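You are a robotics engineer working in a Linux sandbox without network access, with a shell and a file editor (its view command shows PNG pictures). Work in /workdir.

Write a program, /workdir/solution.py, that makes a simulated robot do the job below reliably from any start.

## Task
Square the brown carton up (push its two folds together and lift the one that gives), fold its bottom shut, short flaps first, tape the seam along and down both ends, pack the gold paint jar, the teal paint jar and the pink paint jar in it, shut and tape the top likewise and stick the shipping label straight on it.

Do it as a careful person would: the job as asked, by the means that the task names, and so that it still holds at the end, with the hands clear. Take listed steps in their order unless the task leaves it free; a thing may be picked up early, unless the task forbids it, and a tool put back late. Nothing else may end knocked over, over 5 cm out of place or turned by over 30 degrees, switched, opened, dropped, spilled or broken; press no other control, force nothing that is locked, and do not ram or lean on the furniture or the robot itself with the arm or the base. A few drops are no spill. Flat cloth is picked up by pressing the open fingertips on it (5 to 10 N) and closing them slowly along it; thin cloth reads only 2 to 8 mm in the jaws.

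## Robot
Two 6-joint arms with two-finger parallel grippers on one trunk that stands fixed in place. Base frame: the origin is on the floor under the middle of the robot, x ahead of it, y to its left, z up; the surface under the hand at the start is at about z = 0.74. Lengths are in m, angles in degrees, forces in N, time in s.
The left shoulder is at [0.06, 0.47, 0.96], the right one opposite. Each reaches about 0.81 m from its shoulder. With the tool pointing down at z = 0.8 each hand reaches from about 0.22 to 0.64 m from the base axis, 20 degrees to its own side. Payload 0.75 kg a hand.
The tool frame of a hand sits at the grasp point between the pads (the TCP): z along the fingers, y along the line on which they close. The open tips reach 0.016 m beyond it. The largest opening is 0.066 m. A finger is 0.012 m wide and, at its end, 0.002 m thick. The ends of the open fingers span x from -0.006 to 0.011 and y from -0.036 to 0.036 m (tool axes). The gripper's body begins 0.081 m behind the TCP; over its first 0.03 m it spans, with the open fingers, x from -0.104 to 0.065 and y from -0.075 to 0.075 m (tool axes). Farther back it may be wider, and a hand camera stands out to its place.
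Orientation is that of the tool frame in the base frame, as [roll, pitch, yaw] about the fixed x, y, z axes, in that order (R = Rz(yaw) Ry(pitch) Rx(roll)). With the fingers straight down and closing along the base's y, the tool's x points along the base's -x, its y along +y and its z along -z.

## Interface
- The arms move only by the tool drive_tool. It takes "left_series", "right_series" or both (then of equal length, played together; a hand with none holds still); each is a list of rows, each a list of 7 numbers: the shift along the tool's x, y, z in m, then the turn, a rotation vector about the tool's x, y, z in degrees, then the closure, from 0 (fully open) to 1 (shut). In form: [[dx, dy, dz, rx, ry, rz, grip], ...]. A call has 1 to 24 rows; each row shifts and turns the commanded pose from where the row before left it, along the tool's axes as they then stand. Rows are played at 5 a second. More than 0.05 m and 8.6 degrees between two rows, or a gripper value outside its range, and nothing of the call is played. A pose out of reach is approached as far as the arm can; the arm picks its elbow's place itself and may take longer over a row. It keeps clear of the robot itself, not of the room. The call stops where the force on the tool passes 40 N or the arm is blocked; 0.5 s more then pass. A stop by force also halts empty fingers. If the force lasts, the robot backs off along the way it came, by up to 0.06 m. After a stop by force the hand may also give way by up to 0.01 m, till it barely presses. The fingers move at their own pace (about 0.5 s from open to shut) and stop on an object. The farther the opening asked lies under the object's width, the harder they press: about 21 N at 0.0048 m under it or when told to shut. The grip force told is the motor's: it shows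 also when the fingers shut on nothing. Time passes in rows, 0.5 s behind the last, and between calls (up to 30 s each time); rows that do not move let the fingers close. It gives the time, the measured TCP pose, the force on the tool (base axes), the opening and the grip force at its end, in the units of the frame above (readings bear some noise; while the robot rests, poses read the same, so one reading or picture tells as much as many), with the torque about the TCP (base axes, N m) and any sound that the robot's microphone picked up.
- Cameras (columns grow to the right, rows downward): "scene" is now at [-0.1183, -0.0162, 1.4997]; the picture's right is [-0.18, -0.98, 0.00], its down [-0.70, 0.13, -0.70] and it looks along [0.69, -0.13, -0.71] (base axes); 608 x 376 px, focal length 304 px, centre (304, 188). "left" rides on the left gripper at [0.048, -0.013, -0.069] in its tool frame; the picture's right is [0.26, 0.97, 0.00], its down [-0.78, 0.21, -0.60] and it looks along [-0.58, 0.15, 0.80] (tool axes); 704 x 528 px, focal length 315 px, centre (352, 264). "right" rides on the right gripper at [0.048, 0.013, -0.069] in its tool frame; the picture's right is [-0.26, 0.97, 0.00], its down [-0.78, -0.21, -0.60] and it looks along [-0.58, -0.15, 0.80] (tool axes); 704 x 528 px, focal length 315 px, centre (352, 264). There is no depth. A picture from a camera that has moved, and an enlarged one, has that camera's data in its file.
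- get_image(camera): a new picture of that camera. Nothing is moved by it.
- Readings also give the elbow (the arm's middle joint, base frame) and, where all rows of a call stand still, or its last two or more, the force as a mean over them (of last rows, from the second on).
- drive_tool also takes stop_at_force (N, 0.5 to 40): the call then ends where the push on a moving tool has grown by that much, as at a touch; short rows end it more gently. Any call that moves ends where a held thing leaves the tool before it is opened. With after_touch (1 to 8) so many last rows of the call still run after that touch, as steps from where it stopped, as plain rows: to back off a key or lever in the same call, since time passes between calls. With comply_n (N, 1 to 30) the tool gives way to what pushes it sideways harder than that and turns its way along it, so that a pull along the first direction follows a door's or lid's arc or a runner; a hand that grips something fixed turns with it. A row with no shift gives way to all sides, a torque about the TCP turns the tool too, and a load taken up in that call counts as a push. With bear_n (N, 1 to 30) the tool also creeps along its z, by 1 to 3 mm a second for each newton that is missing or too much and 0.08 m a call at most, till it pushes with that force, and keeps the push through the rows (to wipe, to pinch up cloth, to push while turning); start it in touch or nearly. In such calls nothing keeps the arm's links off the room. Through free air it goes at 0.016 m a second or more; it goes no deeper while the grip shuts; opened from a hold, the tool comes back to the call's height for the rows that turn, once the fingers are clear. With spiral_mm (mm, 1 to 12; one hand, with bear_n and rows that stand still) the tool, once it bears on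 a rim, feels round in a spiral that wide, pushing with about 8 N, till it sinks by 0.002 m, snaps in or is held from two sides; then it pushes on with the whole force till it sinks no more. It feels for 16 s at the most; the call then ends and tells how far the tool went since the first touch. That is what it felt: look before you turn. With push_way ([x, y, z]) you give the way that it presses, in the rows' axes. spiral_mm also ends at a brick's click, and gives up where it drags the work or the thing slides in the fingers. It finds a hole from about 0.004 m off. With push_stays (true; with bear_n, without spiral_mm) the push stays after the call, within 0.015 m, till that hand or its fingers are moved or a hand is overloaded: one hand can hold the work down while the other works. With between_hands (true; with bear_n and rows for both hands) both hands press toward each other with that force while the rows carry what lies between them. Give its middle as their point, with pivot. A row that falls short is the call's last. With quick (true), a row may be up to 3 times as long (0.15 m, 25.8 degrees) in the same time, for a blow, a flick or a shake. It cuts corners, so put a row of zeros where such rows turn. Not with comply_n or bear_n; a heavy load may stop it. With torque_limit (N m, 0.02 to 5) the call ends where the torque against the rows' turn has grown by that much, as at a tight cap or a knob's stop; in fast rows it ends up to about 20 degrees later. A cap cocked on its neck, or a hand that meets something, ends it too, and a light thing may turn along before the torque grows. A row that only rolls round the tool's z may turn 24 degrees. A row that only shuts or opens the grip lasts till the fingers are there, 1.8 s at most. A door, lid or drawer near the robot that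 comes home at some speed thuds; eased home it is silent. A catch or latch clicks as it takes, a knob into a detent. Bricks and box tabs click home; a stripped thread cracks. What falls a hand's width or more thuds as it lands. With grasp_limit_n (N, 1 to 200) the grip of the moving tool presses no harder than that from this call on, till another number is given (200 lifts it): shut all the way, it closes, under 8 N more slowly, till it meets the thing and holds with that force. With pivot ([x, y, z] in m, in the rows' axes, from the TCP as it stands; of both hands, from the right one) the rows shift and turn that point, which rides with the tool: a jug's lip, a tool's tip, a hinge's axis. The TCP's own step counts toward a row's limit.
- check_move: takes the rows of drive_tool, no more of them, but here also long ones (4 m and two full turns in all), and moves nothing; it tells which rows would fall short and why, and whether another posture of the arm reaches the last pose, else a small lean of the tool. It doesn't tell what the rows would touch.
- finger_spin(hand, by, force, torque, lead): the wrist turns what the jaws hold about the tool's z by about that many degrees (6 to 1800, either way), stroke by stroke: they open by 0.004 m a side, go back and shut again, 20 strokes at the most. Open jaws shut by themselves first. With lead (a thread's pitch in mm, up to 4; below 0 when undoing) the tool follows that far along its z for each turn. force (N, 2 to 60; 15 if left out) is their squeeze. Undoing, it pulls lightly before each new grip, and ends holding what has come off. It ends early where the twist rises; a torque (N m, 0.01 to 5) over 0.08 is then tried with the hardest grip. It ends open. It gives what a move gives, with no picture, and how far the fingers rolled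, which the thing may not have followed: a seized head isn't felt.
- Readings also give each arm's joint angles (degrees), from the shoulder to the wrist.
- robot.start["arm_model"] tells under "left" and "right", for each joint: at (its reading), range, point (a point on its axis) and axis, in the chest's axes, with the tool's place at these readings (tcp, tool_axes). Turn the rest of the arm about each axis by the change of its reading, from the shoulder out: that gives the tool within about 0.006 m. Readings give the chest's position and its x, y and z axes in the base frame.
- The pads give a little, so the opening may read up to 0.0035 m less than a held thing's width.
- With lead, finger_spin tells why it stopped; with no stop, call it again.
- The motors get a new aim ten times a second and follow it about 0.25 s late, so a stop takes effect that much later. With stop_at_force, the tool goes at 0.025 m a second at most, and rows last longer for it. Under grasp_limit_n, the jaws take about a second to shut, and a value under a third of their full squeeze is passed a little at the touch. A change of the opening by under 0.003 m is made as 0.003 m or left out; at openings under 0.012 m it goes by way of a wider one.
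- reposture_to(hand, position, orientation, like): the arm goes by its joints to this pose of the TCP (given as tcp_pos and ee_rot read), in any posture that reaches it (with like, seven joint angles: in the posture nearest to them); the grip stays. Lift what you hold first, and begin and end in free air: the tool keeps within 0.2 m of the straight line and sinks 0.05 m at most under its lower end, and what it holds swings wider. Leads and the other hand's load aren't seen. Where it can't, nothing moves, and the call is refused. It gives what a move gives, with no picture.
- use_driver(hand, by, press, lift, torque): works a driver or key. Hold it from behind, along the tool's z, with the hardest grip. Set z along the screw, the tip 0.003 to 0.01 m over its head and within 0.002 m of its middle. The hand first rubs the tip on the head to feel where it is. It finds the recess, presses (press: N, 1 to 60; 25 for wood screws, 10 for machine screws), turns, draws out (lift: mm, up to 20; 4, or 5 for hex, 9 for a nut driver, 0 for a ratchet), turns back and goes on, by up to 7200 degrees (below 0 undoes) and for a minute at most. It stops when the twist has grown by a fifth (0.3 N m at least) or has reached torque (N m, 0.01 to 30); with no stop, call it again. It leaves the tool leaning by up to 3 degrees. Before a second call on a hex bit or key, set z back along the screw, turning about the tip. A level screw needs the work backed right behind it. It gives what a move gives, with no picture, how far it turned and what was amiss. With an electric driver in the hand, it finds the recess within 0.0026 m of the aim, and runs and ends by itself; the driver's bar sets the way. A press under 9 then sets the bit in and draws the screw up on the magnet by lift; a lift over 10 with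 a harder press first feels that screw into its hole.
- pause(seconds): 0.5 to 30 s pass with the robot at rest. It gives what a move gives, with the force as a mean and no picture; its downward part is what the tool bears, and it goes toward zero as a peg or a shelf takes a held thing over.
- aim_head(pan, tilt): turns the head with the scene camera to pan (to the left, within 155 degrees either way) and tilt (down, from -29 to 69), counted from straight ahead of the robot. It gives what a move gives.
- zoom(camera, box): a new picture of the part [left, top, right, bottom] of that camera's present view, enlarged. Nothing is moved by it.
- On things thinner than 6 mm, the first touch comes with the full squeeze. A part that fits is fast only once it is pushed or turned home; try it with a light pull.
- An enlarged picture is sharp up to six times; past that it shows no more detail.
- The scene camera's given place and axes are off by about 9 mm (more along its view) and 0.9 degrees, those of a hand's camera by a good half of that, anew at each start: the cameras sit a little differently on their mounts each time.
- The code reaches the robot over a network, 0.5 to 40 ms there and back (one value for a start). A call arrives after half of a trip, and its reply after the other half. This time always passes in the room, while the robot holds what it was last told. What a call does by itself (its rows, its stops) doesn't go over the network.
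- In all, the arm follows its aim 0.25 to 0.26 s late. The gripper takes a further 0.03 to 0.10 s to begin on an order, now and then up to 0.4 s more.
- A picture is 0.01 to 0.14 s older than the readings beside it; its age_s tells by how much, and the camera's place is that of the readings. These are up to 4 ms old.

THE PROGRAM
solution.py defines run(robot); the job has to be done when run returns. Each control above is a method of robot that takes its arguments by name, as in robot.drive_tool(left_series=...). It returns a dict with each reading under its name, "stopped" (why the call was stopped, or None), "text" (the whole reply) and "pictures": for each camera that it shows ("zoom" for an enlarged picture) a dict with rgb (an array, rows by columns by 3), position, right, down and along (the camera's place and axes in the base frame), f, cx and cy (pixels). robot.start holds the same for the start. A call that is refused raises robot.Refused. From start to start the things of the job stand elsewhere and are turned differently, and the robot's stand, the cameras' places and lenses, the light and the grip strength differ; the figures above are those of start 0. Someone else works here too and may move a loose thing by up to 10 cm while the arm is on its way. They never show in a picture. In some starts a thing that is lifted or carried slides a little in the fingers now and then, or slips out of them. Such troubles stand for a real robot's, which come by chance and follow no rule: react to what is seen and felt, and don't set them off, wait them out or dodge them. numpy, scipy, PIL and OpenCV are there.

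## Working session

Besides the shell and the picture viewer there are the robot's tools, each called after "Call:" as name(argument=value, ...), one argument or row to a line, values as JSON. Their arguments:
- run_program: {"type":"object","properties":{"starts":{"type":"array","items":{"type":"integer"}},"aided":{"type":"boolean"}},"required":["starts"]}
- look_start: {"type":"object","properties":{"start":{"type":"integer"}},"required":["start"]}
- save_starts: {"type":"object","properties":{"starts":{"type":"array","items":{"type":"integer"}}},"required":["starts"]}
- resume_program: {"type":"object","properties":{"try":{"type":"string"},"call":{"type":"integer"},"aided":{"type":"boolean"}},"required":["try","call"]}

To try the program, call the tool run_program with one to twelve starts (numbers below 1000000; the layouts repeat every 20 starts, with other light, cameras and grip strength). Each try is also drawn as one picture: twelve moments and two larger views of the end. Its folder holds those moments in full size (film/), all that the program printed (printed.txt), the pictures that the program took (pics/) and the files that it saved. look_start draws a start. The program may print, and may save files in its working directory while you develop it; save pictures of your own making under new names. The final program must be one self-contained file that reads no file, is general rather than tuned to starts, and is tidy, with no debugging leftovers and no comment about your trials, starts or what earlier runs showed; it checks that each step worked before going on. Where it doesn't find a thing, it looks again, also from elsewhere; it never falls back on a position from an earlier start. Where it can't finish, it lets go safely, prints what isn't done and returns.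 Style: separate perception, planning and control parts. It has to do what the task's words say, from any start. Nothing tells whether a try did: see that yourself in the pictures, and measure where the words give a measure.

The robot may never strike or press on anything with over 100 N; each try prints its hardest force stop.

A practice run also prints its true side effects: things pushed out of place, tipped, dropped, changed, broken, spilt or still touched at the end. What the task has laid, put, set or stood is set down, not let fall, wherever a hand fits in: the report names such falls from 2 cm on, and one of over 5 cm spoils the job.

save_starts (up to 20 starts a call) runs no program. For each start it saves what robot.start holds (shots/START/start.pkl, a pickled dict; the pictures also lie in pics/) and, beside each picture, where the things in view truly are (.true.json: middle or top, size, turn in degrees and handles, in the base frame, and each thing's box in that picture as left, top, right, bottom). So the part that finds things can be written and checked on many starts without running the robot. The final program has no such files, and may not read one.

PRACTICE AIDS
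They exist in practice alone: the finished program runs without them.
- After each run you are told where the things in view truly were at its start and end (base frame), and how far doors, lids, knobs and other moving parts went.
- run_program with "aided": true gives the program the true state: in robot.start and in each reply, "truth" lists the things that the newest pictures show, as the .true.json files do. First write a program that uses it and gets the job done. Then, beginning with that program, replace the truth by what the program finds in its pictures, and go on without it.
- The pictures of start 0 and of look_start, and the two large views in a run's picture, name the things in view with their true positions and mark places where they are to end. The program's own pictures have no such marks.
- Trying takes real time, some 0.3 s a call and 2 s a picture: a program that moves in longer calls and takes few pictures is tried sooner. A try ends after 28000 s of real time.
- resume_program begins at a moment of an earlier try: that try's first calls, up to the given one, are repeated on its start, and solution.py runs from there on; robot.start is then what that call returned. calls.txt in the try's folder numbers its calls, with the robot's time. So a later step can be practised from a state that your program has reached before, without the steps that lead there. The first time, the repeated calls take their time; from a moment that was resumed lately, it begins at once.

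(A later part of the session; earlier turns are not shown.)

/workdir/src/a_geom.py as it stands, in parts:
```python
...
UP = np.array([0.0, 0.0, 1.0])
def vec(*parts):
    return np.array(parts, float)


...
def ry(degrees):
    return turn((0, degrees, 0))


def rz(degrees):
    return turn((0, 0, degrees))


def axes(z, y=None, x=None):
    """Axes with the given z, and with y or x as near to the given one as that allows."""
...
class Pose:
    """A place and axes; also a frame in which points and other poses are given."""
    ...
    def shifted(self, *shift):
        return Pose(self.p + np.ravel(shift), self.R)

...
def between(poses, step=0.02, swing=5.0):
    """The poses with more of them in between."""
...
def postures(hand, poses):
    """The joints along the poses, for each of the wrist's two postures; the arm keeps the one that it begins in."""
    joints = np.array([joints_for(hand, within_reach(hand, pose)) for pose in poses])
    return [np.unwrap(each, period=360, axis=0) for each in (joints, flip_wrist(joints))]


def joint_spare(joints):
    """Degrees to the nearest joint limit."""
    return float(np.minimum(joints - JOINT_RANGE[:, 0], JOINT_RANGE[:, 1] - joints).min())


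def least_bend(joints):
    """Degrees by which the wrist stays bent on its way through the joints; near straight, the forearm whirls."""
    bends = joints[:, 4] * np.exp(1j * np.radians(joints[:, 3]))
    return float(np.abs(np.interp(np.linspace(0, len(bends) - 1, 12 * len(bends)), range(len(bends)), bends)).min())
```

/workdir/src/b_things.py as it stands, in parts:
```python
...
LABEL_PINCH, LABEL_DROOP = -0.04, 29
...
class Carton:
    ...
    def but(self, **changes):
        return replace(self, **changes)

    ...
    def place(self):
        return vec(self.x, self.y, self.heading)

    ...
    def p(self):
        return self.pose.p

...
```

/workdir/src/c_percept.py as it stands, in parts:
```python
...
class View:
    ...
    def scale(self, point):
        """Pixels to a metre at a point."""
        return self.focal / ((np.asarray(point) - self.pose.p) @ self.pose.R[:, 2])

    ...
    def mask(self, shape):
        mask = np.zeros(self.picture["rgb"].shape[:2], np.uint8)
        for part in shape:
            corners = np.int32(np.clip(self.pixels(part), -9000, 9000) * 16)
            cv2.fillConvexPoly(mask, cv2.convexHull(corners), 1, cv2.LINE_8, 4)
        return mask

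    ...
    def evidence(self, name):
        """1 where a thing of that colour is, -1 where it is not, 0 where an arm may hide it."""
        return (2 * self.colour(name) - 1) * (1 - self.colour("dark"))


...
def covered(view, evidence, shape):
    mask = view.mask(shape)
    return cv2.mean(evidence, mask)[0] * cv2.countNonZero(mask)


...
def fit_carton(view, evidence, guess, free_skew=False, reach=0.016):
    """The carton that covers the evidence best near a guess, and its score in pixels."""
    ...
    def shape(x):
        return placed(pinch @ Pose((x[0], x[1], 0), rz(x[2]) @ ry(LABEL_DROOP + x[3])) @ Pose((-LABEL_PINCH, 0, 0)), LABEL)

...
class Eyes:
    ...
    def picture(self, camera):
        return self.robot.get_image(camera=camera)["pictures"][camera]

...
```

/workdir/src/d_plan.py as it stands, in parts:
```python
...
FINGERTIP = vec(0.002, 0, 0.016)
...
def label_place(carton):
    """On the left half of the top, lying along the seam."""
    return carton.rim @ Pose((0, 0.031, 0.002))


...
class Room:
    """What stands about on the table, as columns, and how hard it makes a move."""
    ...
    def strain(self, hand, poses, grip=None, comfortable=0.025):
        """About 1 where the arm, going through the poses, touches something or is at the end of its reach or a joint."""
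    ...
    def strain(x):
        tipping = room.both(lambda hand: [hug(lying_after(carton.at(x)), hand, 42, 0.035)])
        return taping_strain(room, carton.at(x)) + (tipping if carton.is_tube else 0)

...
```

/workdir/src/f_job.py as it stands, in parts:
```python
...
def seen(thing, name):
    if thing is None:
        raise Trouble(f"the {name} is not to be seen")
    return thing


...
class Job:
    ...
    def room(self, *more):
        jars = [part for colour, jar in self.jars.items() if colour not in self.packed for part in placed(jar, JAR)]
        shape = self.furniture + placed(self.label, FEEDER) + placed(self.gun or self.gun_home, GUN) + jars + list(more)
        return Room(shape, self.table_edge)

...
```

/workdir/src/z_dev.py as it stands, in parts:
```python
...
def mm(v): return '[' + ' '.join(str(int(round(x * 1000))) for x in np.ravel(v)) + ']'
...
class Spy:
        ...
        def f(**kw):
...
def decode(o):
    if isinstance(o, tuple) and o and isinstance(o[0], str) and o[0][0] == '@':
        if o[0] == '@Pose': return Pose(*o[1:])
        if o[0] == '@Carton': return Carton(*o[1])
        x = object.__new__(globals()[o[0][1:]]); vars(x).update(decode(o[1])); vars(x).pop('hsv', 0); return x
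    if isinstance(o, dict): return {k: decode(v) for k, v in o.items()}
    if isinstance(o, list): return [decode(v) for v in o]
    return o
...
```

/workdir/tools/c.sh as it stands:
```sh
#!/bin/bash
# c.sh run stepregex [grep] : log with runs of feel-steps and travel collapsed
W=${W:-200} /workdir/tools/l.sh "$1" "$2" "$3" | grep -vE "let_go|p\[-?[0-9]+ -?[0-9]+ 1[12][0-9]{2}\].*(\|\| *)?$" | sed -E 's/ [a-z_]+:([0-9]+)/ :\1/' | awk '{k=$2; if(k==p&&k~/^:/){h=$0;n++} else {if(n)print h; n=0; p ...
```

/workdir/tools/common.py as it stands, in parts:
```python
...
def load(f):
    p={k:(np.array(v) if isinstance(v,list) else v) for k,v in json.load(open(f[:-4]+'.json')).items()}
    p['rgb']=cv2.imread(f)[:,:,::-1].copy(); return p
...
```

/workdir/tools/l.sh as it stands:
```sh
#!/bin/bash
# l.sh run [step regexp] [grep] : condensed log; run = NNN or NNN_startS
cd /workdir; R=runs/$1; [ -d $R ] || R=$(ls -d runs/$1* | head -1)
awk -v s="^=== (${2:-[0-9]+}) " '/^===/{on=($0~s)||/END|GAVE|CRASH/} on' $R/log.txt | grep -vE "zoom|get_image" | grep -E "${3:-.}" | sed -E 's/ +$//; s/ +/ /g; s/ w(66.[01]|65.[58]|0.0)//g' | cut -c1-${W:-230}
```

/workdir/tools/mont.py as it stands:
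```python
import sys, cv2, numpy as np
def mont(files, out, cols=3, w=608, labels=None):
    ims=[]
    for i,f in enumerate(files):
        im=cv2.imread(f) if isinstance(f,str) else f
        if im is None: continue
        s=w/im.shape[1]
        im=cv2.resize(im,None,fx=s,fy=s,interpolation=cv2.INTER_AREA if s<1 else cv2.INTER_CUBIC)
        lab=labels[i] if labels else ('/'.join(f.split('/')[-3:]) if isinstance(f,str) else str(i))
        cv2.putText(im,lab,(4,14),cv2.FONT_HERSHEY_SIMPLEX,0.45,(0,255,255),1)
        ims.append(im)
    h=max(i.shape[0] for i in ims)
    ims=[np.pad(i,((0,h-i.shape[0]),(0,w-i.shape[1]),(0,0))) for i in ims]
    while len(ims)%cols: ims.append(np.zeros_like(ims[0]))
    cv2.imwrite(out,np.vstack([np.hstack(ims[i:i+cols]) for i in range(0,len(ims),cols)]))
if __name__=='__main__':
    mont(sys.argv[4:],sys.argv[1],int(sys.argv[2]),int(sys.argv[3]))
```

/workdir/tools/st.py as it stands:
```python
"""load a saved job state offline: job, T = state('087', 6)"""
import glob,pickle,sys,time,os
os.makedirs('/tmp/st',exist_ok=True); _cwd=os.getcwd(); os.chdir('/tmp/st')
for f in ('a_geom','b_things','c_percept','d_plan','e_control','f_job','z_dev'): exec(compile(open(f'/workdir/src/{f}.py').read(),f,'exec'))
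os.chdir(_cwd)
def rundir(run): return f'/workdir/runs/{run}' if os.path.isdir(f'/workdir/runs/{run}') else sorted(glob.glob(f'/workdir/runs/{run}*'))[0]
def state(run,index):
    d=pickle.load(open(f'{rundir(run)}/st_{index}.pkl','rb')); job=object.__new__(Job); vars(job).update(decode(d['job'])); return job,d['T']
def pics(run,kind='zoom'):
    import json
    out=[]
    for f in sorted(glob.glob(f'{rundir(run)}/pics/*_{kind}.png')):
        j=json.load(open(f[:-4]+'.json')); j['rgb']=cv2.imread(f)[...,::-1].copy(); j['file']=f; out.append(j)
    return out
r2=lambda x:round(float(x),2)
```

```bash
cd /workdir && f(){ sed -E 's/ [a-z]{3}=[0-9-]+//g' | cut -c1-${1:-170}; }; W=260 tools/l.sh 104_start59 16 | grep -B12 -A3 -m1 "roller\[-90" | cut -c1-215; echo; W=260 tools/l.sh 104_start49 16 | grep -B7 -A3 "met something" | f 230; echo;  W=260 tools/l.sh 104_start52 9 | grep -B6 -A2 "met something" | f 230
```

```text
#513 roll:1908 |r p[342 -86 1053] e[0 -2 -1] F[8 10 0] w21.7 roller[-24 0 13] lean13 side1
#514 tape_top:1945 |l p[391 -52 868] e[0 1 -1] F[-12 12 3] || C[367 -106 790] hrt[57 0 0] sk1 btf=91 fbf=90 ftf=91 lbf=98 ltf=101 rbf=95 rtf=102 roller[-24 0 13] lean13 side1
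#515 tape_top:1946 |l p[392 -52 866] e[1 1 -1] F[-7 7 3] roller[-22 -2 13] lean13 side0
#516 tape_top:1946 |l p[393 -53 866] e[2 -1 2] F[2 -2 4] roller[-22 0 13] lean13 side1
#517 tape_top:1946 |l p[392 -53 863] e[1 -1 1] F[4 -2 4] roller[-22 0 13] lean13 side1
#518 tape_top:1946 |l p[391 -52 860] e[1 0 0] F[0 0 3] roller[-22 0 13] lean13 side1
#519 tape_top:1946 |l p[391 -52 856] e[0 1 -1] F[-1 0 3] || C[367 -106 790] hrt[57 0 0] sk1 bbf=90 btf=91 fbf=90 ftf=91 lbf=98 ltf=101 rbf=95 rtf=102 roller[-24 -2 13] lean13 side1
#520 tape_top:1946 |l p[390 -52 854] e[0 1 -2] F[1 0 4] roller[-24 -2 13] lean13 side1
#521 tape_top:1946 |l p[390 -52 854] e[0 0 0] F[-1 2 4] roller[-24 -2 13] lean13 side1
#522 tape_top:1946 |l p[391 -53 854] e[0 -1 3] F[-2 4 5] roller[-25 -2 13] lean12 side1
#523 tape_top:1946 |l p[391 -53 854] e[0 -1 5] F[2 -3 6] roller[-25 -2 13] lean12 side1
#524 tape_top:1947 |l p[391 -54 853] e[1 -2 8] F[0 2 8] roller[-25 -2 13] lean12 side1
#525 roll:1908 |r p[287 -51 1052] e[0 -1 -2] F[-3 -11 -6] w21.7 roller[-90 -1 13] lean12 side1
#525 !! heard: snap, rip
#526 roll:1908 |r p[155 29 1042] e[-2 -1 -7] F[3 -14 -7] w21.7 roller[-143 -2 40] lean44 side2
#526 !! heard: snap

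>> saw gun [608 -574] 4
#621 hover_over_gun:1867 |r p[423 -551 1016] e[1 -2 2] F[-1 -1 4]
#622 hover_over_gun:1867 |r p[413 -556 869] e[2 0 1] F[0 -1 3]
#623 hover_over_gun:1868 |r p[412 -556 819] e[1 1 1] F[0 1 4]
>> filled vivid 0.97
#626 take_gun:1879 |r p[434 -563 794] e[23 -6 31] r[-1 -6 0] F[2 -1 0] w16.0 || C[366 -118 790] hrt[48 0 0] sk0
#626 !! stopped in row 6 (right hand): the force on the tool passed its limit at 40 N (the readings are from after the stop); the commanded pose is now the measured one
>> SAYS Trying to shut and tape the top: a hand met something.
#627 let_go:2042 |l p[330 -91 871] e[1 -1 8] F[1 -1 -1] w48.3 |r p[433 -562 794] e[-1 0 -1] F[2 -1 -6] || C[366 -118 790] hrt[48 0 0] sk0
#628 let_go:2051 |l p[330 -91 872] e[1 -2 9] F[3 -3 0] w56.5 |r p[432 -562 794] e[-1 1 -1] F[4 -1 -6] w8.0 || C[366 -118 790] hrt[48 0 0] sk0
#629 let_go:2053 |l p[320 -70 894] e[1 1 -3] F[6 -12 -2] w56.5 |r p[404 -563 822] e[-4 1 -5] F[8 -3 -7] w8.0 || C[365 -115 790] hrt[48 0 0] sk0

#312 tip_over:1805 |l p[225 -68 867] e[-4 -2 -1] F[-3 18 2] |r p[441 -205 867] e[3 -2 -1] F[16 0 -6] || C[362 -92 864] hrt[56 -180 0] sk-1
#313 tip_over:1805 |l p[225 -69 867] e[-6 -2 -2] F[-5 20 3] |r p[441 -206 868] e[4 -4 0] F[17 0 -6] || C[362 -93 864] hrt[56 -180 0] sk-1
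#314 tip_over:1807 |l p[224 -71 866] e[-8 -2 -2] F[-6 20 3] |r p[441 -206 868] e[7 -5 0] F[19 -1 -5]
#315 tip_over:1809 |l p[330 46 939] e[10 -2 -8] F[-13 23 0] |r p[426 -187 940] e[5 -16 -6] r[-2 -1 -2] F[-6 -22 -1] || C[381 -68 876] hrt[22 -90 -2] sk-1
#316 tip_over:1809 |l p[408 63 869] e[12 -27 -5] F[-1 1 0] |r p[426 -122 917] e[-2 27 44] r[4 -1 -2] F[0 1 2] || C[365 -60 820] hrt[23 -88 0] sk-1
#316 !! stopped in row 11 (right hand): the force on the tool passed its limit at 40 N (the readings are from after the stop); the commanded pose is now the measured one
>> SAYS Trying to tip the carton on its side: a hand met something.
#317 let_go:2042 |l p[407 64 869] e[-1 1 -2] F[4 -3 -6] |r p[426 -122 917] e[0 0 -2] F[8 4 -4] || C[362 -61 818] hrt[23 -90 0] sk-1
#318 let_go:2051 |l p[407 64 870] e[-1 1 -2] F[4 -3 -5] w8.1 |r p[426 -122 920] e[0 0 2] F[10 4 -3] w8.1
```

```bash
cd /workdir && f(){ sed -E 's/ [a-z]{3}=[0-9-]+//g' | cut -c1-${1:-170}; }; grep -h "take_gun:1879 " runs/104_start{49,60,43,57}/log.txt | f 90; echo; for s in 43 44 49 52 54 55 56 57 59 60 62; do echo -n "$s:$(grep -c 'tip_over:1809' runs/104_start$s/log.txt) "; done; echo; W=300 tools/l.sh 104_start54 "7|15" | grep -E "fold_shorts:18(2[89]|3)|SAYS|saw" | cut -c1-215; echo; W=260 tools/l.sh 104_start59 "5|10" | grep -B5 -A1 "could not reach" | f 250
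```

```text
#234 take_gun:1879 |r p[412 -550 770] e[9 0 7] F[-4 2 12] w21.6 || C[367 -102 864] hrt[50 
#299 take_gun:1879 |r p[432 -555 770] e[7 -1 7] F[-7 3 16] w21.6 || C[369 -105 864] hrt[51
#379 take_gun:1879 |r p[424 -554 765] e[4 1 2] F[-8 4 5] w22.1 || C[370 -112 864] hrt[51 0
#626 take_gun:1879 |r p[434 -563 794] e[23 -6 31] r[-1 -6 0] F[2 -1 0] w16.0 || C[366 -118
#658 take_gun:1879 |r p[438 -572 764] e[3 1 1] F[-8 4 4] w22.1  
#230 take_gun:1879 |r p[342 -655 764] e[1 -4 1] F[-4 4 4] w22.0  
#306 take_gun:1879 |r p[345 -654 765] e[2 -5 2] F[-2 4 5] w21.7  
#387 take_gun:1879 |r p[343 -654 763] e[0 -4 0] F[-4 1 4] w22.0  
#628 take_gun:1879 |r p[344 -652 763] e[2 -5 0] F[-2 4 6] w22.0  
#683 take_gun:1879 |r p[343 -652 763] e[1 -4 0] F[-3 3 5] w22.0  
#738 take_gun:1879 |r p[344 -653 764] e[2 -5 1] F[-3 2 7] w21.7  
#226 take_gun:1879 |r p[368 -431 763] e[5 1 0] F[-5 1 6] w22.3  
#486 take_gun:1879 |r p[366 -409 765] e[5 0 2] F[-3 0 3] w22.3  
#637 take_gun:1879 |r p[360 -411 764] e[5 -1 1] F[-3 0 8] w21.7  
#658 take_gun:1879 |r p[358 -416 765] e[6 -1 2] F[-3 1 8] w22.1  
#679 take_gun:1879 |r p[357 -414 764] e[4 0 1] F[-3 -3 3] w21.7  
#700 take_gun:1879 |r p[360 -411 765] e[5 1 2] F[-4 0 7] w21.7  
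#721 take_gun:1879 |r p[357 -412 764] e[5 1 1] F[-4 -1 4] w21.8  
#742 take_gun:1879 |r p[360 -413 764] e[6 0 1] F[-2 0 6] w21.8  
#763 take_gun:1879 |r p[358 -411 764] e[4 2 1] F[-5 1 4] w21.7  
#784 take_gun:1879 |r p[359 -413 765] e[4 0 2] F[-6 -1 9] w21.8  
#805 take_gun:1879 |r p[359 -410 765] e[5 1 2] F[-3 -1 7] w22.0  
#355 take_gun:1879 |r p[391 -498 765] e[3 -2 2] F[-6 1 5] w21.7  
#594 take_gun:1879 |r p[392 -509 764] e[3 0 1] F[-4 0 8] w22.1  

43:2 44:2 49:2 52:2 54:2 55:2 56:2 57:2 59:2 60:2 62:2 
>> saw carton [355 -90] h55.0 roll0 sk2.6 fl0 ERR [-3 0 -1] h0.3 sk2.0
#198 fold_shorts:1828 |l p[255 -39 1019] e[1 -1 0] F[1 -1 4] w44.8 |r p[456 -140 1019] e[-1 1 0] F[16 10 5] w44.8
#201 fold_shorts:1831 |l p[304 -78 920] e[1 -2 3] F[0 2 -3] w44.1 |r p[408 -101 922] e[0 2 5] F[-2 0 -4] w44.4 || C[355 -86 864] hrt[56 0 0] sk2 lbf=99 rbf=110
#202 fold_shorts:1831 |l p[291 -68 1000] e[-1 0 2] F[0 2 -6] w44.8 |r p[419 -111 997] e[1 0 0] F[-1 1 -6] w44.8 || C[356 -87 864] hrt[56 0 0] sk2 lbf=50 rbf=58
#203 fold_shorts:1833 |l p[261 -46 980] e[-1 -1 2] F[10 -20 4] |r p[449 -134 977] e[0 1 -1] F[1 2 5]
#204 fold_shorts:1834 |l p[255 -44 905] e[-2 -3 7] F[7 -15 2] w3.8 |r p[455 -138 899] e[1 0 1] F[-11 -9 1] w6.3 || C[357 -91 864] hrt[54 0 0] sk0 lbf=172 rbf=172
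#205 fold_shorts:1837 |l p[268 -49 1012] e[1 -1 -1] F[-10 19 -8] |r p[445 -130 1015] e[0 1 2] F[0 -1 -6] || C[359 -92 864] hrt[54 0 0] sk2 lbf=92 rbf=91
#206 fold_shorts:1838 |l p[354 608 1199] e[0 -2 2] F[7 4 8] |r p[355 -663 1206] e[-1 3 -1] F[7 -5 8] ||
#207 fold_shorts:1838 |l p[294 648 1207] e[1 -3 2] F[5 6 8] |r p[298 -696 1219] e[-1 1 0] F[6 -5 8]
>> SAYS Trying to fold the bottom's short flaps: a short flap was not pinched.
>> saw carton [353 -92] h55.0 roll0 sk3.8 fl0 ERR [-5 0 -1] h0.8 sk1.3
#214 fold_shorts:1828 |l p[253 -41 1018] e[1 1 0] F[2 -2 4] w45.1 |r p[456 -144 1019] e[0 0 1] F[15 8 4] w44.4
#217 fold_shorts:1831 |l p[300 -80 917] e[0 -1 0] F[-1 5 -5] w44.8 |r p[408 -105 917] e[1 0 0] F[0 0 -5] w44.4 || C[359 -92 864] hrt[54 0 0] sk2 lbf=106 rbf=113
#218 fold_shorts:1831 |l p[289 -73 999] e[0 -1 2] F[0 1 -7] w45.1 |r p[417 -114 998] e[0 0 1] F[-1 0 -6] w44.4 || C[359 -92 864] hrt[54 0 0] sk2 lbf=92 rbf=91
#219 fold_shorts:1833 |l p[260 -48 980] e[1 -1 2] F[9 -20 4] |r p[446 -137 978] e[-1 1 0] F[1 2 5]
#220 fold_shorts:1834 |l p[253 -46 900] e[-2 -3 2] F[7 -16 0] w4.6 |r p[453 -142 899] e[1 -1 1] F[-10 -9 -1] w6.3 || C[355 -93 864] hrt[53 0 0] sk0 lbf=172 rbf=172
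#221 fold_shorts:1837 |l p[265 -51 1011] e[1 0 -2] F[-9 19 -8] |r p[443 -133 1014] e[0 1 1] F[0 -1 -6] || C[357 -94 864] hrt[53 0 0] sk3 lbf=99 rbf=99
#222 fold_shorts:1838 |l p[354 607 1198] e[0 -1 0] F[7 5 9] |r p[357 -664 1206] e[0 2 -1] F[8 -5 6] ||
#223 fold_shorts:1838 |l p[295 650 1205] e[2 -1 0] F[6 4 7] |r p[301 -698 1219] e[1 0 -1] F[6 -3 5]
>> saw carton [350 -108] h50.8 roll0 sk0.0 fl0 ERR [-4 -1 1] h0.8 sk0.8
#463 fold_shorts:1828 |l p[251 -50 947] e[-1 0 0] F[1 -2 5] w45.5 |r p[447 -166 946] e[0 0 -1] F[2 0 4] w44.4 || C[354 -107 790] hrt[50 0 0] sk-1 fbf=90 lbf=93 rbf=92
#466 fold_shorts:1831 |l p[302 -91 856] e[1 -2 10] F[1 0 -2] w45.1 |r p[400 -127 850] e[1 0 4] F[1 2 -3] w44.4 || C[354 -107 790] hrt[50 0 0] sk-1 fbf=90 lbf=93 ltf=88 rbf=92 rtf=105
#467 fold_shorts:1831 |l p[291 -82 929] e[0 -1 3] F[0 0 -6] w45.5 |r p[410 -136 925] e[1 -1 -1] F[-1 0 -6] w44.4 || C[354 -108 790] hrt[50 0 0] sk-1 fbf=90 lbf=93 ltf=47 rbf=92 rtf=56
#468 fold_shorts:1833 |l p[261 -57 909] e[0 0 2] F[10 -18 1] |r p[439 -160 906] e[-1 0 -1] F[2 3 4]
#469 fold_shorts:1834 |l p[252 -58 837] e[-4 -5 10] F[3 -10 0] w3.2 |r p[447 -164 827] e[3 -1 1] F[-5 -6 2] w6.6 || C[352 -110 790] hrt[51 0 0] sk-1 fbf=90 lbf=93 ltf=172 rbf=92 rtf=172
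#470 fold_shorts:1837 |l p[266 -62 946] e[1 -1 4] F[-2 2 -6] |r p[434 -156 941] e[0 0 0] F[0 0 -6] || C[352 -110 790] hrt[51 0 0] sk-1 fbf=90 lbf=93 ltf=101 rbf=92 rtf=102
#471 fold_shorts:1838 |l p[373 589 1195] e[0 -1 1] F[8 3 7] |r p[378 -655 1202] e[1 0 -2] F[8 -4 7] ||
#472 fold_shorts:1838 |l p[292 648 1204] e[-1 -3 -1] F[5 6 9] |r p[307 -705 1224] e[2 -1 -1] F[4 -5 7]
>> SAYS Trying to fold the top's short flaps: a short flap was not pinched.
>> saw carton [348 -110] h51.5 roll0 sk0.0 fl0 ERR [-4 0 1] h0.3 sk0.8
#479 fold_shorts:1828 |l p[250 -54 946] e[-1 -1 0] F[1 -3 4] w45.1 |r p[447 -166 946] e[1 1 -1] F[2 0 5] w44.8 || C[352 -110 790] hrt[51 0 0] sk-1 fbf=90 lbf=93 ltf=101 rbf=92 rtf=102
#482 fold_shorts:1831 |l p[300 -92 850] e[1 0 3] F[1 -2 -4] w45.1 |r p[397 -128 848] e[0 0 1] F[6 4 -5] w44.8 || C[352 -110 790] hrt[51 0 0] sk-1 fbf=90 lbf=93 ltf=101 rbf=92 rtf=108
#483 fold_shorts:1831 |l p[289 -84 928] e[0 0 2] F[0 0 -6] w45.1 |r p[409 -137 925] e[1 -1 -1] F[0 1 -6] w44.8 || C[352 -110 790] hrt[51 0 0] sk-1 fbf=90 lbf=93 ltf=101 rbf=92 rtf=102
#484 fold_shorts:1833 |l p[258 -60 908] e[0 0 2] F[9 -18 1] |r p[438 -160 906] e[0 1 -1] F[0 2 3]
#485 fold_shorts:1834 |l p[250 -58 830] e[-3 -2 4] F[6 -15 0] w4.2 |r p[445 -165 828] e[2 -1 1] F[-9 -7 1] w5.9 || C[350 -111 790] hrt[51 0 0] sk-1 fbf=90 lbf=92 ltf=172 rbf=92 rtf=172
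#486 fold_shorts:1837 |l p[263 -64 943] e[0 -1 1] F[-1 2 -5] |r p[434 -155 942] e[1 1 0] F[2 0 -6] || C[350 -111 790] hrt[51 0 0] sk-1 fbf=90 lbf=92 ltf=102 rbf=92 rtf=103
#487 fold_shorts:1838 |l p[372 590 1194] e[-1 -1 0] F[8 4 8] |r p[378 -654 1202] e[0 0 -2] F[8 -4 8] ||
#488 fold_shorts:1838 |l p[293 649 1204] e[0 -2 -1] F[6 5 8] |r p[307 -703 1224] e[1 1 -1] F[6 -6 7]

#155 !! left hand out of reach, approached as far as the arm can: row 1 (row 1: joint 2 at its end (1 is at the shoulder); short by 0.007 m and 1.0 degrees)
#156 stand_up:1752 |l p[338 -108 812] e[13 -24 -91] r[-3 -16 -5] F[-1 -12 12] w4.6 || C[439 -232 812] hrt[-10 -91 0] sk25
#156 !! left hand out of reach, approached as far as the arm can: row 1 (row 1: joint 2 at its end (1 is at the shoulder); short by 0.009 m and 1.0 degrees)
#157 stand_up:1752 |l p[338 -108 812] e[13 -24 -91] r[-4 -16 -5] F[-6 12 14] w4.7 || C[440 -232 812] hrt[-9 -91 0] sk25
#157 !! left hand out of reach, approached as far as the arm can: row 1 (row 1: joint 2 at its end (1 is at the shoulder); short by 0.006 m and 1.0 degrees)
>> SAYS Trying to stand the carton up: a hand could not reach its place.
#158 let_go:2042 |l p[339 -107 813] e[1 1 -1] F[2 -20 5] w4.3 || C[441 -230 813] hrt[-9 -90 0] sk23
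```

```bash
cd /workdir && f(){ sed -E 's/ [a-z]{3}=[0-9-]+//g' | cut -c1-${1:-170}; }; W=200 tools/c.sh 104_start57 4 | f 150 | grep -vE "^#[0-9]+ :16(6[0-9]|7[0-3])XX" | head -64
```

```text
=== 4 open the carton (after call 54, t=99.6, real 130)
>> saw carton [409 -200] h-11.6 roll-90 sk88.0 fl0 ERR [0 -3 -1] h-0.7 sk0.0
>> plan_shove 0 0.0 strain 0.00 (0s)
>> plan_shove 0 0.0 strain 0.00 (0s)
>> plan_shove 0 0.0 strain 0.00 (0s)
>> plan_shove 0 0.0 strain 0.00 (0s)
>> plan_shove 0 0.0 strain 0.00 (0s)
>> plan_shove 0 0.0 strain 0.00 (0s)
>> plan_shove 0 0.0 strain 0.00 (0s)
>> plan_shove 0 0.0 strain 0.00 (0s)
>> plan_shove 0 0.0 strain 0.00 (0s)
>> plan_shove 0 0.0 strain 0.00 (0s)
>> plan_shove 0 0.0 strain 0.00 (0s)
>> plan_shove 0 0.0 strain 0.00 (0s)
>> plan_shove 0 0.0 strain 0.00 (0s)
>> plan_shove 0 0.0 strain 0.00 (0s)
>> plan_shove 0 0.0 strain 0.00 (0s)
>> plan_shove 0 0.0 strain 0.00 (0s)
>> plan_shove 0 0.0 strain 0.00 (0s)
>> plan_shove 0 0.0 strain 0.00 (0s)
>> plan_shove 0 0.0 strain 0.00 (0s)
>> plan_shove 0 0.0 strain 0.00 (0s)
>> plan_shove 0 0.0 strain 0.00 (0s)
>> plan_shove 0 0.0 strain 0.00 (0s)
>> plan_shove 0 0.0 strain 0.00 (0s)
>> plan_shove 0 0.0 strain 0.00 (0s)
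>> plan_shove 0 0.0 strain 0.00 (0s)
>> plan_shove 0 0.0 strain 0.00 (0s)
>> plan_shove 0 0.0 strain 0.00 (0s)
>> plan_shove 0 0.0 strain 0.00 (0s)
>> plan_shove 0 0.0 strain 0.00 (0s)
>> plan_shove 0 0.0 strain 0.00 (0s)
>> plan_shove 0 0.0 strain 0.00 (0s)
>> plan_shove 0 0.0 strain 0.00 (0s)
>> plan_shove 0 0.0 strain 0.00 (0s)
>> plan_shove 0 0.0 strain 0.00 (0s)
>> plan_shove 0 0.0 strain 0.00 (0s)
>> plan_shove 0 0.0 strain 0.00 (0s)
>> plan_shove 0 0.0 strain 0.00 (0s)
>> plan_shove 0 0.0 strain 0.00 (0s)
>> plan_shove 0 0.0 strain 0.00 (0s)
>> plan_shove 0 0.0 strain 0.00 (0s)
>> plan_shove 0 0.0 strain 0.00 (0s)
>> plan_shove 0 0.0 strain 0.00 (0s)
>> plan_shove 0 0.0 strain 0.00 (0s)
>> plan_shove 0 0.0 strain 0.00 (0s)
>> plan_shove 0 0.0 strain 0.00 (0s)
>> plan_shove 0 0.0 strain 0.00 (0s)
>> plan_shove 0 0.0 strain 0.00 (0s)
>> plan_shove 0 0.0 strain 0.00 (0s)
>> plan_shove 0 0.0 strain 0.00 (0s)
>> plan_shove 0 0.0 strain 0.00 (0s)
>> plan_shove 0 0.0 strain 0.00 (0s)
>> plan_shove 0 0.0 strain 0.00 (0s)
>> plan_shove 0 0.0 strain 0.00 (0s)
>> plan_shove 0 0.0 strain 0.00 (0s)
>> plan_shove 0 0.0 strain 0.00 (0s)
>> plan_shove 0 0.0 strain 0.00 (0s)
>> plan_shove 0 0.0 strain 0.00 (0s)
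>> plan_shove 0 0.0 strain 0.00 (0s)
>> plan_shove 0 0.0 strain 0.00 (0s)
>> plan_shove 0 0.0 strain 0.00 (0s)
>> plan_shove 0 0.0 strain 0.00 (0s)
>> plan_shove 0 0.0 strain 0.00 (0s)
```

```bash
cd /workdir && f(){ sed -E 's/ [a-z]{3}=[0-9-]+//g' | cut -c1-${1:-170}; }; sed -i 's/grep -vE "zoom|get_image"/grep -vE "zoom|get_image|plan_shove"/' tools/l.sh; W=200 tools/c.sh 104_start57 4 | f 135 | awk '/SAYS/{n++} n==0' | sed -n '2,12p'; W=200 tools/l.sh 104_start57 4 "prise:17(0[6-9]|1)|SAYS|open_carton" | f 120 | grep -E "170[89]|171|SAYS" | head -24; grep -n "flat = span()" solution.py; echo;  W=300 tools/l.sh 104_start59 "5" | head -12 | f 200
```

```text
>> saw carton [409 -200] h-11.6 roll-90 sk88.0 fl0 ERR [0 -3 -1] h-0.7 sk0.0
>> plan_opening C[399 -140]h-9 -0.008 strain 0.00 (6s)
>> plan_sliding {'left': (np.float64(23.25), 1), 'right': (np.float64(18.25), 1)} -0.01 strain 0.00 (0s)
#60 :1650 |l p[439 7 826] e[-4 1 1] F[3 -2 4] |r p[360 -402 823] e[1 1 -2] F[2 0 5] || C[409 -197 746] hrt[-11 -90 0] sk88
#63 :1652 |l p[440 7 776] e[-3 0 -1] F[1 -1 3] |r p[359 -402 777] e[0 0 0] F[1 -1 5]
#64 :1654 |l p[439 8 762] e[-4 1 -4] F[-11 11 3] |r p[359 -402 767] e[0 1 -1] F[0 0 6]
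#65 :1655 |l p[439 8 760] e[-4 1 -4] F[-12 12 4] |r p[358 -402 764] e[-1 0 -1] F[0 -1 4]
#71 :1655 |l p[444 3 755] e[1 -4 4] F[2 -2 3] |r p[358 -402 754] e[-1 0 3] F[-17 -6 26]
#72 :1658 |l p[443 4 758] e[0 -2 3] F[13 -11 -7] |r p[358 -402 759] e[-2 1 -2] F[3 0 -8]
#73 :1659 |l p[442 3 759] e[-1 -1 3] F[-12 12 3] |r p[357 -399 760] e[-3 1 -1] F[-1 -1 -4]
#83 :1659 |l p[447 -8 755] e[8 10 -1] F[-13 22 7] |r p[366 -384 760] e[2 -6 -1] F[-11 -11 6]
#118 open_carton:1709 |l p[439 48 755] e[5 2 1] F[12 -5 -2] || C[407 -149 746] hrt[-10 -90 0] sk88
>> SAYS Trying to open the carton: the fold that gives is not to be seen.
#217 open_carton:1709 |l p[429 40 755] e[4 1 1] F[8 -3 6]
1692:        flat = span()

=== 5 stand the carton up (after call 144, t=233.5, real 284)
>> saw carton [414 -253] h-12.4 roll-90 sk46.8 fl0 ERR [-4 -33 -9] h0.2 sk8.8
>> plan_standing C[360 37]h23 strain 3.09 (2s)
#147 stand_up:1748 |l p[196 826 1364] e[1 -1 -1] F[0 1 -2] w65.9
#148 stand_up:1748 |l p[529 358 1167] e[-2 0 -1] F[-12 6 -8] w65.9
#149 stand_up:1748 |l p[276 -121 851] e[-1 0 -1] F[-2 23 1] w65.9 || C[418 -254 794] hrt[-12 -90 0] sk48
#150 stand_up:1749 |l p[289 -122 836] e[-4 22 1] F[-1 2 3] w65.9
#151 stand_up:1750 |l p[289 -119 831] e[-3 24 -4] F[1 -11 2] w65.9
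#154 stand_up:1752 |l p[329 -110 802] e[4 -26 -100] r[-4 -15 -5] F[4 -16 -3] w65.9
#154 !! left hand out of reach, approached as far as the arm can: row 6 (row 6: joint 2 at its end (1 is at the shoulder); short by 0.01 m and 0.0 degrees)
#155 stand_up:1752 |l p[337 -108 812] e[13 -24 -91] r[-3 -16 -5] F[1 -20 8] w4.6 || C[439 -232 812] hrt[-10 -91 0] sk26
#155 !! left hand out of reach, approached as far as the arm can: row 1 (row 1: joint 2 at its end (1 is at the shoulder); short by 0.007 m and 1.0 degrees)
```

```bash
cd /workdir && f(){ sed -E 's/ [a-z]{3}=[0-9-]+//g' | cut -c1-${1:-170}; }; W=200 tools/c.sh 104_start57 4 | f 125 | sed -n '13,50p' | sed -E 's/\|\| *$//' ; echo; W=200 tools/l.sh 104_start59 4 ">>|open_carton" | f 170 | tail -12
```

```text
#84 :1668 |l p[429 52 756] e[9 7 -1] F[14 -2 -4] |r p[364 -327 760] e[2 -6 -2] F[-8 -12 6] || C[408 -145 746] hrt[-11 -90 0] 
#85 :1669 |l p[423 65 797] e[0 1 0] F[6 -6 -5] |r p[361 -341 801] e[1 -1 -1] F[-1 1 -7] || C[407 -144 746] hrt[-10 -90 0] sk8
>> saw carton [408 -146] h-10.5 roll-90 sk88.0 fl0 ERR [1 -2 0] h-0.2 sk0.0
#94 :1650 |l p[435 66 824] e[-2 1 1] F[2 -2 3] |r p[367 -355 825] e[3 -2 1] F[2 0 4] || C[407 -144 746] hrt[-10 -90 0] sk88
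#97 :1652 |l p[437 64 773] e[0 0 -2] F[-9 7 4] |r p[363 -354 774] e[-1 -1 -1] F[-4 -1 4]
#98 :1654 |l p[440 62 766] e[2 -2 1] F[-6 5 4] |r p[364 -354 765] e[0 -1 -1] F[-7 0 6]
#99 :1655 |l p[439 62 764] e[2 -2 1] F[-5 4 4] |r p[365 -354 763] e[1 0 -1] F[-8 0 6]
#105 :1655 |l p[440 62 754] e[2 -3 5] F[-11 11 11]
#106 :1658 |l p[439 62 754] e[2 -2 0] F[8 -6 -7] |r p[366 -354 758] e[2 -1 -2] F[7 0 -9]
#107 :1659 |l p[439 62 755] e[2 -1 0] F[2 -1 -3] |r p[364 -352 758] e[0 -1 -2] F[1 -1 -6]
#117 :1659 |l p[439 46 755] e[6 5 0] F[-9 14 7] |r p[371 -335 758] e[3 -6 -2] F[-10 -8 7]
#118 :1709 |l p[439 48 755] e[5 2 1] F[12 -5 -2] || C[407 -149 746] hrt[-10 -90 0] sk88
#119 :1681 |r p[370 -333 759] e[1 -4 -2] F[-8 -6 4]
#121 :1681 |r p[370 -332 761] e[2 -2 -2] F[-8 -6 4] || C[408 -148 747] hrt[-10 -90 -1] sk88
#122 :1687 |r p[370 -326 774] e[1 -1 -4] F[-2 -1 -7] || C[408 -149 747] hrt[-9 -90 -1] sk88
#128 :1687 |r p[378 -291 776] e[2 0 -1] F[-8 -3 4]
#129 :1693 |r p[377 -285 819] e[0 -1 -3] F[-1 -1 -8] || C[408 -149 747] hrt[-9 -90 -1] sk88
#130 :1696 |r p[370 -332 772] e[2 -1 -2] F[4 1 4] || C[407 -149 747] hrt[-9 -90 -1] sk88
#131 :1681 |r p[370 -333 761] e[1 -4 -1] F[-9 -5 6] || C[408 -149 748] hrt[-9 -90 -1] sk88
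#133 :1681 |r p[371 -331 763] e[2 -1 -1] F[-8 -2 5] || C[408 -150 748] hrt[-9 -90 -1] sk88
#134 :1687 |r p[371 -325 777] e[2 0 -2] F[0 -1 -8]
#140 :1687 |r p[379 -291 778] e[3 0 -1] F[-8 -3 5]
#141 :1693 |r p[378 -286 820] e[1 -1 -2] F[-2 -1 -7]
#142 :1696 |r p[370 -332 774] e[2 -1 -1] F[4 1 2]
#143 :1681 |r p[371 -333 757] e[3 -3 -3] F[-8 -7 5] || C[409 -149 748] hrt[-10 -90 -2] sk88
#144 :1681 |r p[371 -332 760] e[2 -3 -1] F[-9 -6 8] || C[409 -149 747] hrt[-9 -90 -2] sk88
#145 :1687 |r p[370 -325 774] e[1 0 -3] F[-2 0 -6]
#151 :1687 |r p[379 -291 776] e[3 -1 0] F[-7 -3 4]
#152 :1693 |r p[377 -286 818] e[1 -1 -2] F[-1 0 -7]
#153 :1696 |r p[371 -332 772] e[3 -1 0] F[3 2 3] || C[409 -151 747] hrt[-9 -90 -2] sk88
#154 :1681 |r p[373 -331 761] e[5 -2 0] F[-8 -3 6]
#155 :1687 |r p[375 -326 775] e[6 -1 -2] F[4 0 -8]
#161 :1687 |r p[379 -291 777] e[3 0 1] F[-8 -3 5]
#162 :1693 |r p[379 -286 819] e[2 -1 -1] F[-3 -1 -8] || C[409 -152 747] hrt[-9 -90 -2] sk88
#163 :1696 |r p[371 -332 772] e[3 0 0] F[2 1 4]
#164 :1681 |r p[372 -332 762] e[3 -2 0] F[-7 -2 5]
#165 :1687 |r p[373 -328 776] e[4 -2 -2] F[-3 -1 -7]
#171 :1687 |r p[379 -292 777] e[3 -1 -1] F[-7 -3 5]

>> plan_sliding {'left': (np.float64(39.5), 1), 'right': (np.float64(19.5), 1)} -0.06 strain 0.02 (0s)
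>> saw carton [408 -210] h-10.1 roll-90 sk88.0 fl0 ERR [-4 2 0] h-0.3 sk0.0
#119 open_carton:1709 |l p[444 -16 755] e[4 2 1] F[14 -10 -6] || C[412 -209 746] hrt[-11 -90 0] sk88
#133 open_carton:1720 |r p[396 -278 908] e[-1 -1 -2] F[-11 -6 1] || C[422 -147 820] hrt[-9 -92 -1] sk11
#134 open_carton:1721 |l p[440 -17 802] e[0 4 -7] F[4 -1 -8] || C[418 -151 843] hrt[-7 -92 -13] sk-3
#135 open_carton:1722 |l p[441 -14 757] e[0 0 0] F[-13 12 4] |r p[399 -273 910] e[1 1 1] F[9 4 -3] || C[427 -147 820] hrt[-11 -92 0] sk8
#136 open_carton:1722 |l p[441 -15 755] e[1 0 0] F[-13 13 6] |r p[399 -276 909] e[1 1 0] F[10 4 -2] || C[427 -149 819] hrt[-11 -92 0] sk9
#137 open_carton:1724 |r p[381 -378 880] e[1 1 0] F[9 2 -5] || C[418 -219 804] hrt[-12 -91 0] sk38
#138 open_carton:1725 |l p[444 6 774] e[0 0 -1] F[13 -12 -7] || C[418 -219 804] hrt[-13 -91 0] sk38
#139 open_carton:1726 |l p[464 549 1229] e[0 -1 -1] F[10 5 9] |r p[401 -579 1210] e[0 2 1] F[1 1 -7] ||
#140 open_carton:1726 |l p[368 631 1254] e[0 -3 -1] F[6 5 9] |r p[372 -628 1261] e[0 2 0] F[0 -1 -4]
>> saw carton [414 -253] h-12.8 roll-90 sk46.4 fl0 ERR [-4 -33 -8] h-0.1 sk8.4
```

```bash
cd /workdir && cat > /tmp/a.py <<'E'
exec(open('tools/st.py').read())
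S=pickle.load(open(rundir('104_start59')+'/seen.pkl','rb'))
e=[s for s in S if 140<s['n']<147][0]
v=decode(e['view']); g=decode(e['guess']); f=decode(e['found']); print(g,f)
ev=v.evidence('brown'); sm=cv2.GaussianBlur(ev,(0,0),.0015*v.scale(g.p))
t=g.but(x=.418,y=-.219,heading=-13,skew=38.)
print(covered(v,sm,f.shape),covered(v,sm,t.shape), fit_carton(v,ev,t,True))
im=v.picture['rgb'][...,::-1].copy()
for c,col in ((f,(0,0,255)),(t,(0,255,0))):
    cv2.drawContours(im,cv2.findContours(v.mask(c.shape),cv2.RETR_LIST,cv2.CHAIN_APPROX_NONE)[0],-1,col,1)
cv2.imwrite('v/a.png',im); cv2.imwrite('v/b.png',np.uint8(127+127*ev))
E
python3 /tmp/a.py; python3 tools/mont.py v/m.png 2 700 v/a.png v/b.png
```

```text
Carton(x=np.float64(0.41307182880622734), y=np.float64(-0.18064618618826872), heading=np.float64(-10.125), roll=-90, skew=37.0, flaps=(0, 0), other_flaps=(0, 0)) Carton(x=np.float64(0.41407182880622734), y=np.float64(-0.2526461861882688), heading=np.float64(-12.75), roll=-90, skew=np.float64(46.375), flaps=(0, 0), other_flaps=(0, 0))
36926.32576831743 30312.82292227606 (Carton(x=np.float64(0.414), y=np.float64(-0.253), heading=np.float64(-12.625), roll=-90, skew=np.float64(46.625), flaps=(0, 0), other_flaps=(0, 0)), 36913.1831358747)
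```

View /workdir/v/m.png

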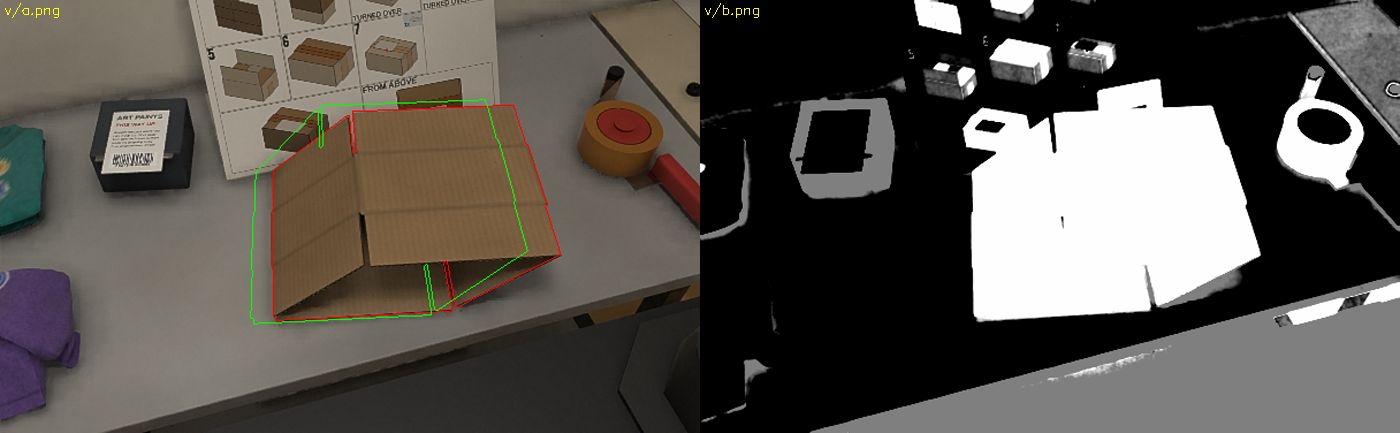

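```bash
cd /workdir && cat > /tmp/a.py <<'E'
exec(open('tools/st.py').read())
def label_grip(label, tilt, along=0.0, up=0.0, azimuth=0.0, f=1):
    R = rz(azimuth) @ ry(tilt) @ axes((1, 0, 0), y=f*UP)
    return label @ Pose(vec(LABEL_PINCH + along, 0, up) - R @ FINGERTIP, R)
def route(label,place,t,a,f):
    return [label_grip(label,t,al,up,a,f) for al,up in ((.03,.012),(-.045,0),(.02,0),(-.06,.03),(-.11,.05),(-.11,.11))]+[label_grip(place.shifted(-.045,0,0),14,.017,.07,a,f)]
for d in sorted(glob.glob('runs/10[234]*/st_17.pkl')):
    job,T=state(d.split('/')[1],17); c=job.carton; room=Room(job.furniture+[c.shape.reshape(-1,3)],job.table_edge); place=label_place(c); out=[]
    for f in (1,-1):
        st=lambda x: room.strain('left',route(job.label,place,*x,f),comfortable=.02)
        x=_easiest(st,vec(15,0),vec(3,4)); R=route(job.label,place,*x,f)+[label_grip(place,20,0,0,x[1],f)]
        P=postures('left',between(R)); sp=[round(joint_spare(p)) for p in P]
        out.append(f'f{f}: t{x[0]:.0f} a{x[1]:.0f} strain{st(x):.2f} spare{sp} bend{least_bend(P[0]):.0f}')
    print(d[5:16],mm(job.label.p[:2]),round(job.label.yaw),*out,sep=' | ')
E
python3 /tmp/a.py
```

```text
102_start27 | [567 9] | -8 | f1: t34 a-12 strain0.01 spare[21, 2] bend26 | f-1: t15 a-17 strain0.00 spare[17, 17] bend36
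103_start31 | [617 178] | 0 | f1: t15 a0 strain0.00 spare[21, 21] bend41 | f-1: t15 a0 strain0.00 spare[22, 22] bend41
103_start32 | [577 158] | 18 | f1: t18 a-5 strain0.00 spare[19, 19] bend38 | f-1: t15 a-1 strain0.00 spare[16, 16] bend40
104_start43 | [553 247] | -14 | f1: t15 a0 strain0.00 spare[16, 25] bend43 | f-1: t16 a4 strain0.00 spare[23, 27] bend45
104_start44 | [468 153] | 6 | f1: t22 a1 strain0.00 spare[30, 30] bend41 | f-1: t22 a2 strain0.00 spare[30, 30] bend41
104_start49 | [553 96] | 27 | f1: t44 a-16 strain0.03 spare[7, -2] bend32 | f-1: t23 a-25 strain0.01 spare[-17, 21] bend34
104_start52 | [577 158] | 18 | f1: t16 a-6 strain0.00 spare[19, 19] bend38 | f-1: t16 a-1 strain0.00 spare[17, 17] bend40
104_start54 | [517 128] | 0 | f1: t18 a-10 strain0.00 spare[29, 29] bend39 | f-1: t15 a0 strain0.00 spare[25, 25] bend43
104_start55 | [584 64] | 7 | f1: t34 a-15 strain0.01 spare[20, 8] bend34 | f-1: t20 a-14 strain0.00 spare[18, 18] bend37
104_start56 | [632 69] | -20 | f1: t15 a0 strain0.00 spare[16, 16] bend35 | f-1: t15 a0 strain0.00 spare[16, 16] bend35
104_start57 | [602 160] | -10 | f1: t15 a0 strain0.00 spare[24, 24] bend40 | f-1: t15 a0 strain0.00 spare[24, 24] bend40
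104_start59 | [608 54] | -13 | f1: t18 a-4 strain0.00 spare[17, 17] bend35 | f-1: t15 a2 strain0.00 spare[15, 15] bend42
104_start60 | [536 30] | 2 | f1: t33 a-30 strain0.03 spare[-30, 13] bend19 | f-1: t43 a-14 strain0.04 spare[-86, 24] bend30
104_start62 | [520 81] | 0 | f1: t18 a-20 strain0.00 spare[-1, 27] bend33 | f-1: t15 a-4 strain0.00 spare[22, 22] bend37
```

```bash
cd /workdir && W=250 tools/c.sh 104_start57 17 | sed -E 's/ [a-z]{3}=[0-9-]+//g; s/\|\| C\[[^]]*\] hrt\[[^]]*\] sk-?[0-9]+//' | tail -17 | cut -c1-150; python3 tools/mont.py v/m.png 3 500 $(for s in 57 55 52; do ls runs/104_start$s/pics/*zoom.png | tail -1; done)
```

```text
#696 :2019 |l p[375 -69 913] e[1 0 1] F[0 2 3] w0.1 label[7 32 108]rel yaw0 tilt28 z[873 923]
>> find_hanging_label [390 -68 912] -38
#699 :2022 |l p[358 -67 851] e[1 1 1] F[1 -3 3] w0.1  label[-3 23 61]rel yaw1 tilt11 z[839 862]
#701 :2023 |r p[436 -113 1013] e[0 -2 3] F[3 2 4] label[-4 22 59]rel yaw1 tilt8 z[840 859]
#702 :2023 |r p[433 -114 910] e[1 0 3] F[4 1 4]  label[-4 22 59]rel yaw1 tilt7 z[840 858]
#703 :2024 |r p[432 -114 876] e[0 0 1] F[3 2 4] label[-4 22 59]rel yaw1 tilt7 z[840 858]
#704 :2025 |r p[432 -114 873] e[0 1 0] F[2 2 4] label[-4 22 59]rel yaw1 tilt7 z[840 858]
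#714 :2025 |r p[432 -113 855] e[0 1 4] F[2 0 10] label[-5 23 58]rel yaw2 tilt6 z[839 856]
#715 :2027 |l p[324 -44 858] e[1 -1 1] F[4 -11 -7] w12.2 label[-5 22 52]rel yaw2 tilt6 z[839 845]
#716 :2028 |l p[292 -18 891] e[2 0 -1] F[4 -9 -6] w12.2  label[-5 22 52]rel yaw1 tilt6 z[839 845]
#717 :2029 |l p[518 598 1334] e[0 1 5] F[1 0 -5] w12.2  label[-5 22 52]rel yaw2 tilt6 z[839 845]
#718 :2029 |l p[224 816 1456] e[1 -2 1] F[1 0 -6] w12.2 label[-5 22 52]rel yaw2 tilt6 z[839 845]
#720 :2031 |r p[406 -92 856] e[1 2 7] F[2 1 11]  label[-5 22 52]rel yaw2 tilt6 z[839 845]
#724 :2031 |r p[448 -101 855] e[0 1 5] F[0 -1 9] label[-5 22 53]rel yaw1 tilt6 z[839 846]
#725 :2032 |r p[448 -101 890] e[-1 0 1] F[-1 -1 -7]  label[-5 22 53]rel yaw1 tilt6 z[839 846]
>> find_label [398 -92 842] -37
=== 19 END (after call 729, t=1352.4, real 1985)
```

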